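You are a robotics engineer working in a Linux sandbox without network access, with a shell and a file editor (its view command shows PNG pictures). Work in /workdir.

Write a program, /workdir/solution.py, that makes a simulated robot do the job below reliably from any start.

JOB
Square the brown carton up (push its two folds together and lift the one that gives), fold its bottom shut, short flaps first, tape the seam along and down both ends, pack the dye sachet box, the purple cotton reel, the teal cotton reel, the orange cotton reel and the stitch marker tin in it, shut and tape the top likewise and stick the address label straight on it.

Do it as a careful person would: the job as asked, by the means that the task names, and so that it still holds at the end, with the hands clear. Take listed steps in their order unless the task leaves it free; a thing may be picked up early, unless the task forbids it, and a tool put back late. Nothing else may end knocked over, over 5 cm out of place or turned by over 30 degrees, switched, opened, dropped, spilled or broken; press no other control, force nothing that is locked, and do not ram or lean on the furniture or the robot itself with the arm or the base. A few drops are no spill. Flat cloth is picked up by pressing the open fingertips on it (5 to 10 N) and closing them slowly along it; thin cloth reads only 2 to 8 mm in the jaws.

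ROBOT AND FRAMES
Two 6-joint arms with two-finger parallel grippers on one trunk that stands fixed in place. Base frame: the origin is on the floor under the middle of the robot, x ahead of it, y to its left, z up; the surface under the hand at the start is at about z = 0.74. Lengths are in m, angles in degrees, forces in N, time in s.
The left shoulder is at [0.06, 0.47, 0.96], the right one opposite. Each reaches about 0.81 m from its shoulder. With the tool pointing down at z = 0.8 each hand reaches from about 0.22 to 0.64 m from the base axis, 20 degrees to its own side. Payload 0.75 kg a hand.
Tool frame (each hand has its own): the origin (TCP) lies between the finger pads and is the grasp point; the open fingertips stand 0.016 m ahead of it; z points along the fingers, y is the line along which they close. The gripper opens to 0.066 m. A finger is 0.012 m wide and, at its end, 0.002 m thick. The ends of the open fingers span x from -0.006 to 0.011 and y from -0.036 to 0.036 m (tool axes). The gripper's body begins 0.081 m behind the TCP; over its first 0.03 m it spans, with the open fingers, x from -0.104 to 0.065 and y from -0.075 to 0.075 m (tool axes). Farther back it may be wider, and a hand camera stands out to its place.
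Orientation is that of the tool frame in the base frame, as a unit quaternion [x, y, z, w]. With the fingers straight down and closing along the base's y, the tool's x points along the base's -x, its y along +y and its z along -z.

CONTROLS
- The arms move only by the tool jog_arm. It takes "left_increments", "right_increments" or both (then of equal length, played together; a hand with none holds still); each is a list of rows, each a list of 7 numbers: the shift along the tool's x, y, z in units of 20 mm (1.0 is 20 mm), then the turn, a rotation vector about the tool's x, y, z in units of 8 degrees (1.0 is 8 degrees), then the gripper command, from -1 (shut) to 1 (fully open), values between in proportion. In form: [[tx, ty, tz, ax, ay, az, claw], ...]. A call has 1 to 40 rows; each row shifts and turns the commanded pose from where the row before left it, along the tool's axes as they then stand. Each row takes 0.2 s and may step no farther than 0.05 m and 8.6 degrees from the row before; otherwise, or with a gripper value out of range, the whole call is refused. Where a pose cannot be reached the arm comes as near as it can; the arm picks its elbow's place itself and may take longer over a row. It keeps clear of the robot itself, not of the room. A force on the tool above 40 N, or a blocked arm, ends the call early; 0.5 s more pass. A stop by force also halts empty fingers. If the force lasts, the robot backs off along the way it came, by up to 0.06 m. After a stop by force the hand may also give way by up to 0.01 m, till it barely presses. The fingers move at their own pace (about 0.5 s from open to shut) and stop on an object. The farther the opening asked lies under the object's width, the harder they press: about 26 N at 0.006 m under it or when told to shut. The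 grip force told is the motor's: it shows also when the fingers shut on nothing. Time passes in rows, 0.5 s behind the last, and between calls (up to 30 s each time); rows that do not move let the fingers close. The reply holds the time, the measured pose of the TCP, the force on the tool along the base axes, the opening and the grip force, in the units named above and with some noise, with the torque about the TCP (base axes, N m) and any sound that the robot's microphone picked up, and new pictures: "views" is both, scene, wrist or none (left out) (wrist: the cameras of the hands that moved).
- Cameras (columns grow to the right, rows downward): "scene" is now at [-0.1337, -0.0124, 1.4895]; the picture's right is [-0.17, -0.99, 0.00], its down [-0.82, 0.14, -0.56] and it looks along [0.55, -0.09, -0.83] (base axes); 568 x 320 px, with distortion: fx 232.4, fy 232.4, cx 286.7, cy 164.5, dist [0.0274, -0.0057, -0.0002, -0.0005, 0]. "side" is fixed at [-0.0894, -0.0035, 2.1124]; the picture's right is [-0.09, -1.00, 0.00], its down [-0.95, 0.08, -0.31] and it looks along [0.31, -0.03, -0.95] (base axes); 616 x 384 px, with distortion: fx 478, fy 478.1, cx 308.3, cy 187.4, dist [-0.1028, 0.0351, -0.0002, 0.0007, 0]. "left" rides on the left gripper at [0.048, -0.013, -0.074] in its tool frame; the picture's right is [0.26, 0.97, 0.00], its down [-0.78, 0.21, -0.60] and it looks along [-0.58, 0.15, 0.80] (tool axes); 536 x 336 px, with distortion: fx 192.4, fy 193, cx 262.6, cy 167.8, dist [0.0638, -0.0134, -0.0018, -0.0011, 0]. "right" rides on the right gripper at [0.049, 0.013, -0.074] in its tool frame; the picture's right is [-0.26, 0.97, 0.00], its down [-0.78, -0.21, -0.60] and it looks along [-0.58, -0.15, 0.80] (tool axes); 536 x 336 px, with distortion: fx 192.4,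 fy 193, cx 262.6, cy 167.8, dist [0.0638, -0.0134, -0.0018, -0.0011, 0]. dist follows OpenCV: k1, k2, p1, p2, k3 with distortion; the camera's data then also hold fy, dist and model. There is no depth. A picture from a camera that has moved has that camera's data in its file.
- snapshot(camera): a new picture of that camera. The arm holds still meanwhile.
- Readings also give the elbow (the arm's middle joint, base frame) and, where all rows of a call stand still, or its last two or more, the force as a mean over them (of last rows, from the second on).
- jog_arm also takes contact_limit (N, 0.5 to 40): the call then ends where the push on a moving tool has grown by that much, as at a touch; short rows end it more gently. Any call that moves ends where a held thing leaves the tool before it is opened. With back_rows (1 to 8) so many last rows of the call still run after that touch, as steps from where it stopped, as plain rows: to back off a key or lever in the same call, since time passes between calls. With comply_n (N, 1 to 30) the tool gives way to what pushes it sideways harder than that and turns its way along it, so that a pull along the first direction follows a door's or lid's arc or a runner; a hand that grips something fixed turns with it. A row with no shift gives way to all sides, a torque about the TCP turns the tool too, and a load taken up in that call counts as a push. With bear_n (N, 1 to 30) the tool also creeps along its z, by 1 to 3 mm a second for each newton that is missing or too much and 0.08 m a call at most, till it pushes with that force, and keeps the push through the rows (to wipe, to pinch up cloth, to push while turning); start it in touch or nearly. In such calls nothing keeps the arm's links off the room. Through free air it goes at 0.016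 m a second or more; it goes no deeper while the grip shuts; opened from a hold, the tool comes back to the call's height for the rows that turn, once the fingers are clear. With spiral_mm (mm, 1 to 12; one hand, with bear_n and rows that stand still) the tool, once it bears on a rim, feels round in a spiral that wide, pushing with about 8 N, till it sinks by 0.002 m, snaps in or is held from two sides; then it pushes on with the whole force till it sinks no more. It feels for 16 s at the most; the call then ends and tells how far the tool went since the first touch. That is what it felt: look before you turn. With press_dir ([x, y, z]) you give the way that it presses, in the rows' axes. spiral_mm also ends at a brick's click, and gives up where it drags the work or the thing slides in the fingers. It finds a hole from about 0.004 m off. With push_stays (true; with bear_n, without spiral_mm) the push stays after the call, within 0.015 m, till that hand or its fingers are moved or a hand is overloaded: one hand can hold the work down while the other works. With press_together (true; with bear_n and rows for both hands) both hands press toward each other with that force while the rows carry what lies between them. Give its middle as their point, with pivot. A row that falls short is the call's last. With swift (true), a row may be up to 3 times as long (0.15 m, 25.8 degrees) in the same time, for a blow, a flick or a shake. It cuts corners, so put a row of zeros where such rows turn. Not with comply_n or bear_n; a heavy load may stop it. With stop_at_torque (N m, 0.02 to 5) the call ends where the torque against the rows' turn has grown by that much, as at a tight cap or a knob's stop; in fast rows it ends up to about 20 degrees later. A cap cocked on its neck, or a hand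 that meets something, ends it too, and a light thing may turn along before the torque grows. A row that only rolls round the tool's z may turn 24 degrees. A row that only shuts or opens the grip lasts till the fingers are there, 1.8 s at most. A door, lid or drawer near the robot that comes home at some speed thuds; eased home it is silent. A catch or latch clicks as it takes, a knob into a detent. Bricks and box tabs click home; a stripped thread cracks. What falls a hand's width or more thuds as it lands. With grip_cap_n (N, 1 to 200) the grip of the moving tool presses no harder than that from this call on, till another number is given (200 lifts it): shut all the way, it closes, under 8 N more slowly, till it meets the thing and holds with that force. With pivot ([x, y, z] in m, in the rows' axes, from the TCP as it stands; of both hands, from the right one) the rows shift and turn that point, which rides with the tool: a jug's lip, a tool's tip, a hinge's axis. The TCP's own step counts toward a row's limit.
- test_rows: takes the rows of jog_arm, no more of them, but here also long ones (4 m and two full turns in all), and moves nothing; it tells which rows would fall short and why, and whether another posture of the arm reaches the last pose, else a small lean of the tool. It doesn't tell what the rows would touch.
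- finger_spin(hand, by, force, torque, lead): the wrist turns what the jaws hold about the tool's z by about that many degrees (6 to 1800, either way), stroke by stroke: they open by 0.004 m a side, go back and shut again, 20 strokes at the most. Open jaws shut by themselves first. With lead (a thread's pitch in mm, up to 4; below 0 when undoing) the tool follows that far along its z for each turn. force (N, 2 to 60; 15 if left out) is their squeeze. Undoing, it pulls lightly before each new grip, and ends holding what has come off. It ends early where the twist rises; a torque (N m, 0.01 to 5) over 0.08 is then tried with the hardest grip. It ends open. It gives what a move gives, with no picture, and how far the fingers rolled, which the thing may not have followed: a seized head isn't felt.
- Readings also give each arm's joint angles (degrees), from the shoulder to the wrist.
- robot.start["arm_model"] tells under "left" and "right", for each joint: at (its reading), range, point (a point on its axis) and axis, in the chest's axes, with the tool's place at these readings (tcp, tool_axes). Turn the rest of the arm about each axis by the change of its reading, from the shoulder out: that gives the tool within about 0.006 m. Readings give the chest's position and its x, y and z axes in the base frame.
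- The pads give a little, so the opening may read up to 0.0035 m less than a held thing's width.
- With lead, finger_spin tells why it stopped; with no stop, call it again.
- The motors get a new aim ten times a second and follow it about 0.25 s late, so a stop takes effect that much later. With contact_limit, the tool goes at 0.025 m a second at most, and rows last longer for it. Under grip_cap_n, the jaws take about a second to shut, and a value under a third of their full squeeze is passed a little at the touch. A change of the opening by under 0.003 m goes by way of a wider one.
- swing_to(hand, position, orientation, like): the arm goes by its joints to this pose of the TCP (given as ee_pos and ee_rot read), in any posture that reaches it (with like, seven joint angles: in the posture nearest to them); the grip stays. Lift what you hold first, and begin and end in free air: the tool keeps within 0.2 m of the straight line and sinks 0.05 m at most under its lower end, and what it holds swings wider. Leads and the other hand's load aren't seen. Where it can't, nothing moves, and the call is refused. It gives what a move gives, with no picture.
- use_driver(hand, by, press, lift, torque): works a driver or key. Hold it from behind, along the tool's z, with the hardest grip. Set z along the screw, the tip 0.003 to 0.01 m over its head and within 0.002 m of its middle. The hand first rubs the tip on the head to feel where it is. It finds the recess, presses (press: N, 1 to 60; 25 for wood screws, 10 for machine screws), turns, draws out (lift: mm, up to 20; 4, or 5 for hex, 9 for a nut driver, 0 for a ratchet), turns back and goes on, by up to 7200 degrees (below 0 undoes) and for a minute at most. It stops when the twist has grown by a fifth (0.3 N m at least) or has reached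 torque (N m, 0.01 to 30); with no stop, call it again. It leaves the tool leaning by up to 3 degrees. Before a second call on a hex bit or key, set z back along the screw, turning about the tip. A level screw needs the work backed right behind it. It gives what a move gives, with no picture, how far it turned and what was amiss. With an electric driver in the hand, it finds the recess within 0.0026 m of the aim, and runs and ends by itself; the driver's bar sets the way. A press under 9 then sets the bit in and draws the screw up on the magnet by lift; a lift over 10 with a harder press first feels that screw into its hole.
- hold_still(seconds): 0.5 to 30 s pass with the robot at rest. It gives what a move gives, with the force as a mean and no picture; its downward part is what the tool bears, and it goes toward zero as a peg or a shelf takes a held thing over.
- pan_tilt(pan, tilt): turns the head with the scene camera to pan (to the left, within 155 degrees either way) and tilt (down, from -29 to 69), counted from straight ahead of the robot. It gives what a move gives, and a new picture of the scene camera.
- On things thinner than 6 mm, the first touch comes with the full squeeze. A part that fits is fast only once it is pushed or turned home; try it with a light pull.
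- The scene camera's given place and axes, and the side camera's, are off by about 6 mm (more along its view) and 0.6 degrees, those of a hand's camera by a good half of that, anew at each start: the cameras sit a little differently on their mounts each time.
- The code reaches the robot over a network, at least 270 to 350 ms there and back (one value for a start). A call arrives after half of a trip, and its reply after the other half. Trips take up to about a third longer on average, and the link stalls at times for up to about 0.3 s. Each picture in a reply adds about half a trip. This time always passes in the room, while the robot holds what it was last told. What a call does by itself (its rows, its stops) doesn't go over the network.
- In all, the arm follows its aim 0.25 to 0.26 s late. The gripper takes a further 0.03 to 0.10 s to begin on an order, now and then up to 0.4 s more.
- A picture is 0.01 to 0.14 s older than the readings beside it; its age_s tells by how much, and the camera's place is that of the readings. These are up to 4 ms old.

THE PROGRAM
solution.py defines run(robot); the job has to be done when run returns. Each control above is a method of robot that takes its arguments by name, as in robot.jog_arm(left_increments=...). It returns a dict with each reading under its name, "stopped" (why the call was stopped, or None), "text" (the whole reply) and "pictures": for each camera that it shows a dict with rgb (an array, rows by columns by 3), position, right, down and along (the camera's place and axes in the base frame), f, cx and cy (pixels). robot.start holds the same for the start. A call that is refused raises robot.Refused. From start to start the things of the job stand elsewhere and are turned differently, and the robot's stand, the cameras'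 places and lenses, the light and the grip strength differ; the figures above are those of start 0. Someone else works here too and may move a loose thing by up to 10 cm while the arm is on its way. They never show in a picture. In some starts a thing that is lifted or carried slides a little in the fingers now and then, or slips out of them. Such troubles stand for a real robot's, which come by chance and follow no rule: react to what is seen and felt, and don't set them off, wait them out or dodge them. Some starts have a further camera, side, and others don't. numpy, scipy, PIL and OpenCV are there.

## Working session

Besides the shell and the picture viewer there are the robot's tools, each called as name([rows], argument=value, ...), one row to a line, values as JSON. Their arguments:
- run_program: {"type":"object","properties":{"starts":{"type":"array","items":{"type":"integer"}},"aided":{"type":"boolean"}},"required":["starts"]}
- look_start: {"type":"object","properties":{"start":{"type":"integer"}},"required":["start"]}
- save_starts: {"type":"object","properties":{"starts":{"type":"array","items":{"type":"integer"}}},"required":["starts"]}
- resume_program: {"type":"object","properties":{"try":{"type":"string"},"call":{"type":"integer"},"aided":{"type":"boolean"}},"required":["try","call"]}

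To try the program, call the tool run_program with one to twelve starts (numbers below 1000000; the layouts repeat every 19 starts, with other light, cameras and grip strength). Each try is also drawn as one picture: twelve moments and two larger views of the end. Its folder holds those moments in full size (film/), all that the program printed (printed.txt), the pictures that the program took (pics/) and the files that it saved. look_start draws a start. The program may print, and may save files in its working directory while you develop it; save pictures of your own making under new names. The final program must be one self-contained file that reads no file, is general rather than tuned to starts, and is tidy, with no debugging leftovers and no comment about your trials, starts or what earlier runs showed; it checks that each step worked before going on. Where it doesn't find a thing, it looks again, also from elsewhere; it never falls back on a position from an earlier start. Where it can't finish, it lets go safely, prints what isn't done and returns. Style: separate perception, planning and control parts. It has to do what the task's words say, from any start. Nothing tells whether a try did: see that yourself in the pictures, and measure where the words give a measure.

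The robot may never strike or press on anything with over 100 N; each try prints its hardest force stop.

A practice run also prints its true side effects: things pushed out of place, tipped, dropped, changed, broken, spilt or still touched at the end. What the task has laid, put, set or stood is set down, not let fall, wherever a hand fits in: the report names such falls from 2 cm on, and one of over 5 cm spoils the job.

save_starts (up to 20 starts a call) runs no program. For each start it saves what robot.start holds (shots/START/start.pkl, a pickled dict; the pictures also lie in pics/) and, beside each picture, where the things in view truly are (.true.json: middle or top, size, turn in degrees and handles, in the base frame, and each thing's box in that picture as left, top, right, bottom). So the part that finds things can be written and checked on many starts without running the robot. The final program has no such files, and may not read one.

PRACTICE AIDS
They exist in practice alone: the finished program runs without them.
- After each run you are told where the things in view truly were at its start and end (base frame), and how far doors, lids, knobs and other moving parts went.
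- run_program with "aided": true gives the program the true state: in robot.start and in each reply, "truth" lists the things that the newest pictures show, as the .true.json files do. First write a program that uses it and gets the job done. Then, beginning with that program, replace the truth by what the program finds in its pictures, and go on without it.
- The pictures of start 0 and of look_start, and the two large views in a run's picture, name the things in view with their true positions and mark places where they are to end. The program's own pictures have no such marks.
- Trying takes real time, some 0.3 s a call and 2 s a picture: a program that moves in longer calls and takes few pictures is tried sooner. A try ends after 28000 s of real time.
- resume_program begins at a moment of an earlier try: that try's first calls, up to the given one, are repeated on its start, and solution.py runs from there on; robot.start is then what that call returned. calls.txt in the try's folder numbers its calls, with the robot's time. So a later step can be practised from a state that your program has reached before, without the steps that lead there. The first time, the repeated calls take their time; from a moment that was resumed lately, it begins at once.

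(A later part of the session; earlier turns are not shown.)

```bash
cd /workdir; cat dev/harness.py; cat tools/mk.py; cat dev/x4.py dev/x5.py; cat tools/lib.py tools/v.py tools/plan.py
```

```text
# ---- development harness (not part of the final program) ----
import pickle, base64, traceback, sys, time as _time, builtins
np.set_printoptions(precision=4, suppress=True, linewidth=220)
_LOG = open("log.txt", "w")
def say(*a):
    _LOG.write(" ".join(str(x) for x in a) + "\n"); _LOG.flush()
def _pack(o):
    if isinstance(o, (_Rec,)): return None
    if isinstance(o, dict): return {k: _pack(v) for k, v in o.items() if k != "pictures"}
    if isinstance(o, (list, tuple, set)): return type(o)(_pack(v) for v in o)
    if type(o).__name__ in globals() and hasattr(o, "__dict__"): return {"__c": type(o).__name__, "d": _pack(vars(o))}
    return o
def _unpack(o):
    if isinstance(o, dict) and "__c" in o:
        x = object.__new__(globals()[o["__c"]]); x.__dict__.update(_unpack(o["d"])); return x
    if isinstance(o, dict): return {k: _unpack(v) for k, v in o.items()}
    if isinstance(o, (list, tuple, set)): return type(o)(_unpack(v) for v in o)
    return o
def _carton(T):
    o = [n[13:].replace(" flap", "").replace("bottom", "B").replace("top", "T").replace(" wall", "W").replace("front", "f").replace("back", "b").replace("left", "l").replace("right", "r").replace(" ", "") + "=%.0f" % t["now"] for n, t in T.items() if n.startswith("brown carton ") and "now" in t and abs(t["now"]) > 1.5]
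    c, i = T.get("brown carton"), T.get("brown carton inside")
    return (f"in {i['top']} yaw {i['yaw']} " if i else "") + (f"tilt {c['tilt']} " if c else "") + " ".join(sorted(o))
class _Rec:
    def __init__(s, robot, n):
        s.robot, s.start, s.Refused, s.n, s.log, s.job, s.last = robot, robot.start, robot.Refused, n, [], None, robot.start
    def __getattr__(s, name):
        def call(**kw):
            if WATCH and name == "jog_arm": kw.setdefault("views", WATCH)
            s.n += 1
            try: r = getattr(s.robot, name)(**kw)
            except s.Refused as e: say(s.n, "REFUSED", name, e); raise
            s.last = r
            f = sys._getframe(1); where = []
            while f and len(where) < 2:
                if not f.f_code.co_qualname.startswith(("Arms", "run", "_", "<")) and "<" not in f.f_code.co_name: where.append(f"{f.f_code.co_name}:{f.f_lineno}")
                f = f.f_back
            pics = {c: dict(p, rgb=cv2.imencode(".png", p["rgb"])[1].tobytes()) for c, p in (r.get("pictures") or {}).items()}
            job = s.job
            s.log.append(dict(n=s.n, name=name, where=where, r={k: v for k, v in r.items() if k != "pictures"}, pics=pics,
                              cal=job and _pack(job.calibration), goal=job and {h: _pack(job.arms.goal(h)) for h in SIDES}))
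            if ("survey" in str(where) or where[0].startswith("travel") or name == "snapshot" and not WATCH) and not r.get("stopped") and "out of reach" not in r["text"]: return r
            line = f"{s.n} t{r.get('time_s',0):.0f} {where[0] if where else ''} {name[:4]}"
            if name == "snapshot": line += " " + kw["camera"]
            for h in SIDES:
                if job and (h + "_increments" in kw or kw.get("hand") == h):
                    job.arms.reading = r; p, g = job.arms.pose(h), job.arms.goal(h).pose
                    line += f" | {h[0]} {np.round(origin(p), 3)} e{np.round((origin(p) - origin(g)) * 1000).astype(int)} r{apart(p, g)[1]:.1f}"
                    if job.arms.goal(h).push.any(): line += f" F{np.round(r[h + '_wrist_force']).astype(int)} T{length(r[h + '_wrist_torque']):.2f}"
                    if job.arms.goal(h).opening < 0.065: line += f" o{r[h + '_opening']:.4f}"
            say(line)
            for l in r["text"].split("\n"):
                if not l.startswith(("time_s", "left_", "right_", "chest", "head", "left joints", "right joints", "stops so")) and l.strip() and l not in ("stopped: None", "taken"): say("    TEXT", l[:200])
            T = {t["name"]: t for t in r.get("truth", [])}
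            if pics and T and "survey" not in str(where) and _carton(T) not in ("", getattr(s, "_said", None)): s._said = _carton(T); say("      TRUE", s._said)
            return r
        call.__name__ = name
        return call
def print(*a):
    say("PRINT", *a); builtins.print(*a)
def run(robot):
    state = _unpack(pickle.loads(base64.b64decode(STATE))) if STATE else None
    rec = _Rec(robot, state["n"] if state else 0); marks = {}
    if state:
        job = state["job"]; job.arms.robot = rec; job.arms.reading = robot.start
        for k, v in vars(Job(rec)).items(): job.__dict__.setdefault(k, v)
    else: job = Job(rec)
    rec.job = job
    try:
        for k, (name, step) in enumerate(job.steps() + [("end", lambda: None)]):
            if state and k < state["k"]: continue
            marks[k] = dict(k=k, n=rec.n, name=name, job=_pack(job))
            if k >= STOP: break
            say(f"== {k} {name} (call {rec.n})"); step()
        if "extra" in globals():
            extra(job); marks[99] = dict(k=99, n=rec.n, name="extra", job=_pack(job))
    except Exception:
        say("EXC", traceback.format_exc()[-1200:])
    finally:
        pickle.dump(dict(log=rec.log, marks=marks, job=_pack(job)), open("log.pkl", "wb"))
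def gun_state(job):
    if not job.arms.robot.start.get("truth"): return say("   >>", job.arms.sounds)
    job.look("right"); g = {t["name"]: t for t in job.arms.robot.last.get("truth", [])}.get("red tape gun")
    if not g: return say("   >>", job.arms.sounds)
    d = np.array(g["handles"][0]) - g["centre"]; G0 = job.arms.pose("right") @ inverse(job.grip)
    def res(x):
        G = spin(x) @ G0
        return np.r_[(G[:3, :3] @ [-0.0934, -0.017, 0] - d) * 1000, np.degrees(np.arccos(np.clip(G[2, 2], -1, 1))) - g["tilt"], wrap(heading(G) - g["yaw"]) * np.hypot(G[0, 0], G[1, 0]) * 0.5]
    G = spin(least_squares(res, np.zeros(3) + 0.1).x) @ G0; G[:3, 3] = np.array(g["centre"])
    i = {t["name"]: t for t in job.arms.robot.last.get("truth", [])}.get("brown carton inside")
    L = inverse(job.carton.rim) @ G; B = inverse(job.carton.rim) @ G0
    say("   >> roller", np.round(apply(L, GUN_ROLLER) * 1000).astype(int), "believed", np.round(apply(B, GUN_ROLLER) * 1000).astype(int), "lean %.0f" % np.degrees(np.arctan2(L[0, 0], -L[2, 0])), job.arms.sounds)
# mk.py [final] [stop=N] [watch=scene|both] [from=RUN:STEP] [extra=file] -> solution.py
import sys,glob,pickle,base64,py_compile
o=dict(a.split('=') if '=' in a else (a,1) for a in sys.argv[1:])
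src=''.join(open(f).read() for f in sorted(glob.glob('/workdir/dev/src/[1-5]_*.py')))
if 'final' in o: src=''.join(l for l in src.splitlines(True) if '#DEV' not in l)
else:
    st=None
    if 'from' in o:
        r,k=o['from'].split(':'); run=glob.glob(f'/workdir/runs/{r}*')[0]; D=pickle.load(open(run+'/log.pkl','rb')); m=dict(k=99,n=D['log'][-1]['n'],name='end',job=D['job']) if k=='end' else D['marks'][int(k)]
        st=base64.b64encode(pickle.dumps(m)).decode(); print('resume',run.split('/')[-1],'call',m['n'],'step',m['name'])
    src+=open('/workdir/dev/harness.py').read()+f"\nSTOP={o.get('stop',99)}\nWATCH={o.get('watch')!r}\nSTATE={st!r}\n"
    if 'extra' in o: src+=open(o['extra']).read()
open('/workdir/solution.py','w').write(src); py_compile.compile('/workdir/solution.py',doraise=True)
def lab(job):
    job.look("right"); t={t["name"]:t for t in job.arms.robot.last.get("truth",[])}.get("address label")
    if t: say("   label",{k:v for k,v in t.items() if k not in("box","name")},"in hand",np.round(apply(inverse(job.arms.pose("left")),np.array(t["centre"])+(-0.003,-0.003,0))*1000), "o",job.arms.opening("left"))
def pinch(frame,pitch,depth=0.014):
    return frame@fingertips((-LABEL_LENGTH/2+depth,0,0),cos(pitch)*X-sin(pitch)*Z,Y)
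def extra(job):
    arms=job.arms
    job.travel(right=viewpoint("right",np.array([0.56,-0.25,0.9]),np.array([0.68,-0.27,0.8]),180)); job.look("right")
    P=origin(job.places["address label"])+(0,0,0.075)
    job.travel(right=lookout("right",P+(-0.08,0,0.02),[P+(-0.1,-0.24,0.13),P+(-0.1,-0.3,0.17)],job.obstacles()))
    job.travel(left=lookout("left",P,[P+(-0.08,0.02,0.17)],job.obstacles()))
    place=find([job.look("left")],"address label",P,0.12); say(origin(place),heading(place))
    F=shift(z=LABEL_HEIGHT-TABLE)@place; g=pinch(F,15)
    job.travel(left=shift(-0.04,0,0.06)@g); arms.grip(left=0.02)
    arms.move(STEADY,left=F@shift(-0.03)@inverse(F)@g); arms.settle("left",within=0.0015); lab(job); job.look("left")
    arms.move(GENTLE,left=g); lab(job); job.look("left")
    arms.grip(left=0.0); lab(job); job.look("left")
    for d in ((-0.005,0,0.02),(-0.01,0,0.05),(-0.03,0,0.09),(-0.06,0,0.13)):
        arms.move(GENTLE,left=shift(*d)@g); lab(job)
    job.look("left"); job.look("scene")
def lab(job,cam="scene"):
    job.look(cam); t={t["name"]:t for t in job.arms.robot.last.get("truth",[])}.get("address label"); rim=job.carton.rim
    if t: say("   label",np.round(apply(inverse(rim),np.array(t["centre"])+(-0.003,-0.003,0))*1000),"yaw",round(wrap(t["yaw"]+90-heading(rim))),"tilt",t["tilt"],t["foot_top_z"], "o",job.arms.opening("left"))
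def tips(F,along,height,pitch,opening=0.0):
    return Goal(F@fingertips((along,0,height),cos(pitch)*X-sin(pitch)*Z,Y),opening=opening)
def rub(F,along,height,force):
    return replace(press_goal(F,np.array([along,0,height]),-X,20,force),opening=0.045,pose=F@fingertips(np.array([along,0,height+0.002]),-sin(20)*X-cos(20)*Z,-X))
def extra(job):
    arms=job.arms; F=job.carton.rim@shift(y=0.03)
    job.travel(right=rub(F,0.11,0.07,0).pose); arms.grip(rows=1,right=0.045)
    arms.hands["left"].load=Load(0,np.zeros(3),grid((-0.038,0.038),(0,-0.03),(0.06,0.11)))
    job.travel(left=tips(F,-0.032,0.1,15).pose)
    arms.move(STEADY,left=tips(F,-0.032,0.06,15)); arms.settle("left",within=0.0015); lab(job); job.look("right")
    arms.move(GENTLE,left=tips(F,-0.032,0.044,15)); lab(job); job.look("right")
    arms.move(GENTLE,left=[tips(F,-0.038,0.03,17),tips(F,-0.042,0.016,21)]); lab(job); job.look("right")
    arms.move(GENTLE,left=tips(F,-0.0425,0.007,26)); lab(job); job.look("right")
    arms.move(STEADY,right=[rub(F,0.045,0.04,0),rub(F,0.045,0.012,0)])
    arms.move(GENTLE,right=rub(F,0.045,0,6)); lab(job)
    arms.move(GENTLE,right=rub(F,-0.005,0,6)); lab(job); job.look("right")
    arms.move(GENTLE,left=[tips(F,-0.0425,0.01,26,0.008)]*3); lab(job); job.look("right")
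    arms.move(GENTLE,left=tips(F,-0.065,0.01,26,0.008)); lab(job); job.look("right")
    arms.move(GENTLE,left=[tips(F,-0.09,0.012,26,0.008),tips(F,-0.11,0.06,26,0.008)]); lab(job); job.look("right")
    arms.hands["left"].load=None
    job.travel(left=lookout("left",origin(F),[origin(F)+(-0.05,0.2,0.1),origin(F)+(-0.05,0.24,0.16)],job.obstacles())); arms.grip(left=FULL_OPENING)
    lab(job,"left")
    arms.move(GENTLE,right=rub(F,-0.056,0,6)); lab(job,"left")
    arms.move(GENTLE,right=rub(F,0.052,0,6)); lab(job,"left")
    arms.move(STEADY,right=[rub(F,0.052,0.02,0),rub(F,0.12,0.1,0)]); lab(job,"left"); lab(job)
# shared by the offline tools: the program's parts, and access to recorded runs
import sys,glob,os,pickle,json,time
for _f in sorted(glob.glob('/workdir/dev/src/[1-5]_*.py')): exec(compile(open(_f).read(),_f,'exec'))
say=print
np.set_printoptions(precision=4,suppress=True,linewidth=200)
def truth_of(s):
    T={}
    for f in glob.glob(f'/workdir/shots/{s}/pics/*.true.json'):
        for t in json.load(open(f))['things']: T[t['name']]=t
    return T
def readpose(r,h):
    p=shift(*r[h+'_ee_pos']); p[:3,:3]=Rotation.from_quat(r[h+'_ee_rot']).as_matrix(); return p
def show(ims,cols=3,scale=1,name='a'):
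    h=max(i.shape[0] for i in ims); w=max(i.shape[1] for i in ims)
    ims=[np.pad(i if i.ndim==3 else np.dstack([i]*3),((0,h-i.shape[0]),(0,w-i.shape[1]),(0,0))) for i in ims]
    cols=min(cols,len(ims))
    while len(ims)%cols: ims.append(ims[0]*0)
    m=np.vstack([np.hstack(ims[i:i+cols]) for i in range(0,len(ims),cols)]).astype(np.uint8)
    cv2.imwrite(f'/workdir/view/{name}.png',cv2.resize(m,None,fx=scale,fy=scale,interpolation=cv2.INTER_AREA if scale<1 else cv2.INTER_CUBIC)[...,::-1])
def draw(shot,boxes,k=1,im=None,col=(0,255,0)):
    if im is None: im=cv2.resize(shot.rgb,None,fx=k,fy=k,interpolation=cv2.INTER_CUBIC)
    i,l,a=edge_points(boxes,0.004); P=place_points(boxes,i,l); P=P[shot.shows(P)]
    for u in (shot.project(P)+0.5)*k: im[int(u[1]),int(u[0])]=col
    return im
def _unpack(o):
    if isinstance(o, dict) and "__c" in o:
        x = object.__new__(globals()[o["__c"]]); x.__dict__.update(_unpack(o["d"])); return x
    if isinstance(o, dict): return {k: _unpack(v) for k, v in o.items()}
    if isinstance(o, (list, tuple, set)): return type(o)(_unpack(v) for v in o)
    return o
class Run:
    def __init__(s,name='-'):
        s.dir=sorted(glob.glob('/workdir/runs/*'))[-1] if name=='-' else name if '/' in name else sorted(glob.glob(f'/workdir/runs/{name}*'))[0]
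        d=pickle.load(open(s.dir+'/log.pkl','rb')); s.log={e['n']:e for e in d['log']}; s.marks=d['marks']; s.job=_unpack(d['job']); s.name=s.dir.split('/')[-1]
        last=next((e['r'] for e in s.log.values() if 'left_ee_pos' in e['r']),{})
        for e in s.log.values(): last=e['r']=dict({k:v for k,v in last.items() if k!='truth'},**e['r'])
    def at(s,k): return _unpack(s.marks[k]['job'])
    def shot(s,n,c=None,cal=True):
        e=s.log[n]; c=c or next(iter(e['pics'])); p=dict(e['pics'][c]); p['rgb']=cv2.imdecode(np.frombuffer(p['rgb'],np.uint8),1)
        x=Shot(c,p,joints_for(c,readpose(e['r'],c)) if c in SIDES else None); x.n=n
        return s.job.calibration.correct(x) if cal and c!='side' else x
    def shots(s,a=0,b=9999,cams=None,cal=True): return [s.shot(n,c,cal) for n,e in s.log.items() if a<=n<=b for c in e['pics'] if (c in cams if cams else c!='side')]
    def truth(s,a=0,b=9999): return {t['name']:t for n,e in s.log.items() if a<=n<=b for t in e['r'].get('truth',[])}
def true_gun(T,G0):
    g=T.get("red tape gun")
    if not g: return None
    d=np.array(g["handles"][0])-g["centre"]
    def res(x):
        G=spin(x)@G0
        return np.r_[(G[:3,:3]@[-0.0934,-0.017,0]-d)*1000,np.degrees(np.arccos(np.clip(G[2,2],-1,1)))-g["tilt"],wrap(heading(G)-g["yaw"])*np.hypot(G[0,0],G[1,0])*0.5]
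    G=spin(least_squares(res,np.zeros(3)+0.1).x)@G0; G[:3,3]=g["centre"]; return G
def hand_at(R,n,h): return tool_pose(h,joints_for(h,readpose(R.log[n]['r'],h))+R.job.calibration.offsets[h])
# v.py run first last [cams|none] [n] : log lines and a montage
exec(open('/workdir/tools/lib.py').read())
a=sys.argv[1:]; R=Run(a[0]); lo=int(a[1]) if len(a)>1 else 0; hi=int(a[2]) if len(a)>2 else 9999
on=lo==0
for l in open(R.dir+'/log.txt'):
    w=l.split(' ')[0]
    if w.isdigit(): on=lo<=int(w)<=hi
    if (on and not(" snap " in l and len(a)>3) and not (os.environ.get("Q") and l[0].isdigit())) or l.startswith('EXC'): print(l.rstrip()[:200])
cams=a[3].split(',') if len(a)>3 else ['none']
S=R.shots(lo,hi,cams); N=int(a[4]) if len(a)>4 else 12
if len(S)>N: S=[S[i] for i in np.linspace(0,len(S)-1,N).round().astype(int)]
ims=[]
for s in S:
    im=s.rgb
    if s.name in('scene','side'):
        P=np.array([0.36,-0.1,0.85]); u=s.project(P); k=200/(s.focal[0]/length(s.eye-P)*0.36)
        im=cv2.warpAffine(im,np.array([[k,0,200-u[0]*k],[0,k,130-u[1]*k]]),(400,260),flags=cv2.INTER_CUBIC)
    else: im=cv2.resize(im,(400,251),interpolation=cv2.INTER_AREA)
    im=im.copy(); cv2.putText(im,f'{s.n} {s.name}',(3,14),0,0.5,(255,255,0),1); ims.append(im)
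if ims: show(ims,4 if len(ims)>6 else 3)
# plan.py starts... : stations and parking per layout, drawn
exec(open('/workdir/tools/lib.py').read())
L=pickle.load(open('/workdir/dev/layouts.pkl','rb')); ims=[]
for s in map(int,sys.argv[1:]):
    t=time.time(); d=L[s]; P=d['places']; table=Box(*d['table']); St=choose_stations(d['bed'],P,table); t1=time.time()-t
    fixed=bulks(P,*ITEMS)+[BASE_PLATE]
    f=lambda pl,S:'(%.3f %.3f %.0f m%.0f r%.0f)'%(*origin(pl)[:2],heading(pl),S.margin(pl),1000*S.room(pl,fixed))
    busy=St.busy(d['bed']); C=Clearing(busy,table,lying_carton(d['bed']).bulk(),replace(standing_carton(St.pack,SHUT),upper=(-37,0,-37,0)).bulk())
    bad=C.misplaced(P); pl=[]; Q=dict(P)
    while (m:=C.next_move(Q)) and len(pl)<9: e=item_grasp(m[0],Q[m[0]],m[1],bulks(Q,m[0])+[BASE_PLATE,C.carton])[1]; pl.append((m[0],'%d e%.1f'%(m[1],e),m[2])); Q[m[0]]=m[2]
    print(s,'slide %.0f'%(1000*apart(St.bed,d['bed'])[0]),f(St.bed,squaring_sweep()),f(St.pack,packing_sweep()),f(St.bottom,taping_sweep(True)),f(St.top,taping_sweep(False)),'LEFT' if C.misplaced(Q) else '',[n[:3] for n in C.misplaced(Q)],', '.join(n[:3]+' '+t for n,t,_ in pl),'%.0f+%.0fs'%(t1,time.time()-t-t1),flush=True)
    im=np.full((260,400,3),255,np.uint8); px=lambda p:(int((0.5-p[1])*450),int((0.7-p[0])*450))
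    def poly(b,c,fill=False):
        if isinstance(b,Drum): cv2.circle(im,px(origin(b.pose)),11,c,-1 if fill else 1)
        else:
            h=cv2.convexHull(np.array([px(p) for p in b.corners()])); cv2.fillPoly(im,[h],c) if fill else cv2.polylines(im,[h],True,c)
    poly(table,(215,230,250),True)
    for p in busy: cv2.circle(im,px(p),1,(200,160,100),-1)
    for b in fixed+[C.carton]: poly(b,(0,0,0))
    col=dict(zip(ITEMS,[(255,0,255),(120,0,160),(0,150,150),(255,120,0),(90,90,90)]))
    for n in ITEMS: poly(bulk(n,P[n])[0],col[n],not any(n==m for m,_,_ in pl or []))
    for n,_,sp in pl or []: poly(bulk(n,sp)[0],col[n],True); cv2.line(im,px(origin(P[n])),px(origin(sp)),col[n])
    cv2.putText(im,str(s),(3,14),0,0.5,(255,0,0),1); ims.append(im)
show(ims,4,1,name=os.environ.get('N','a'))
```

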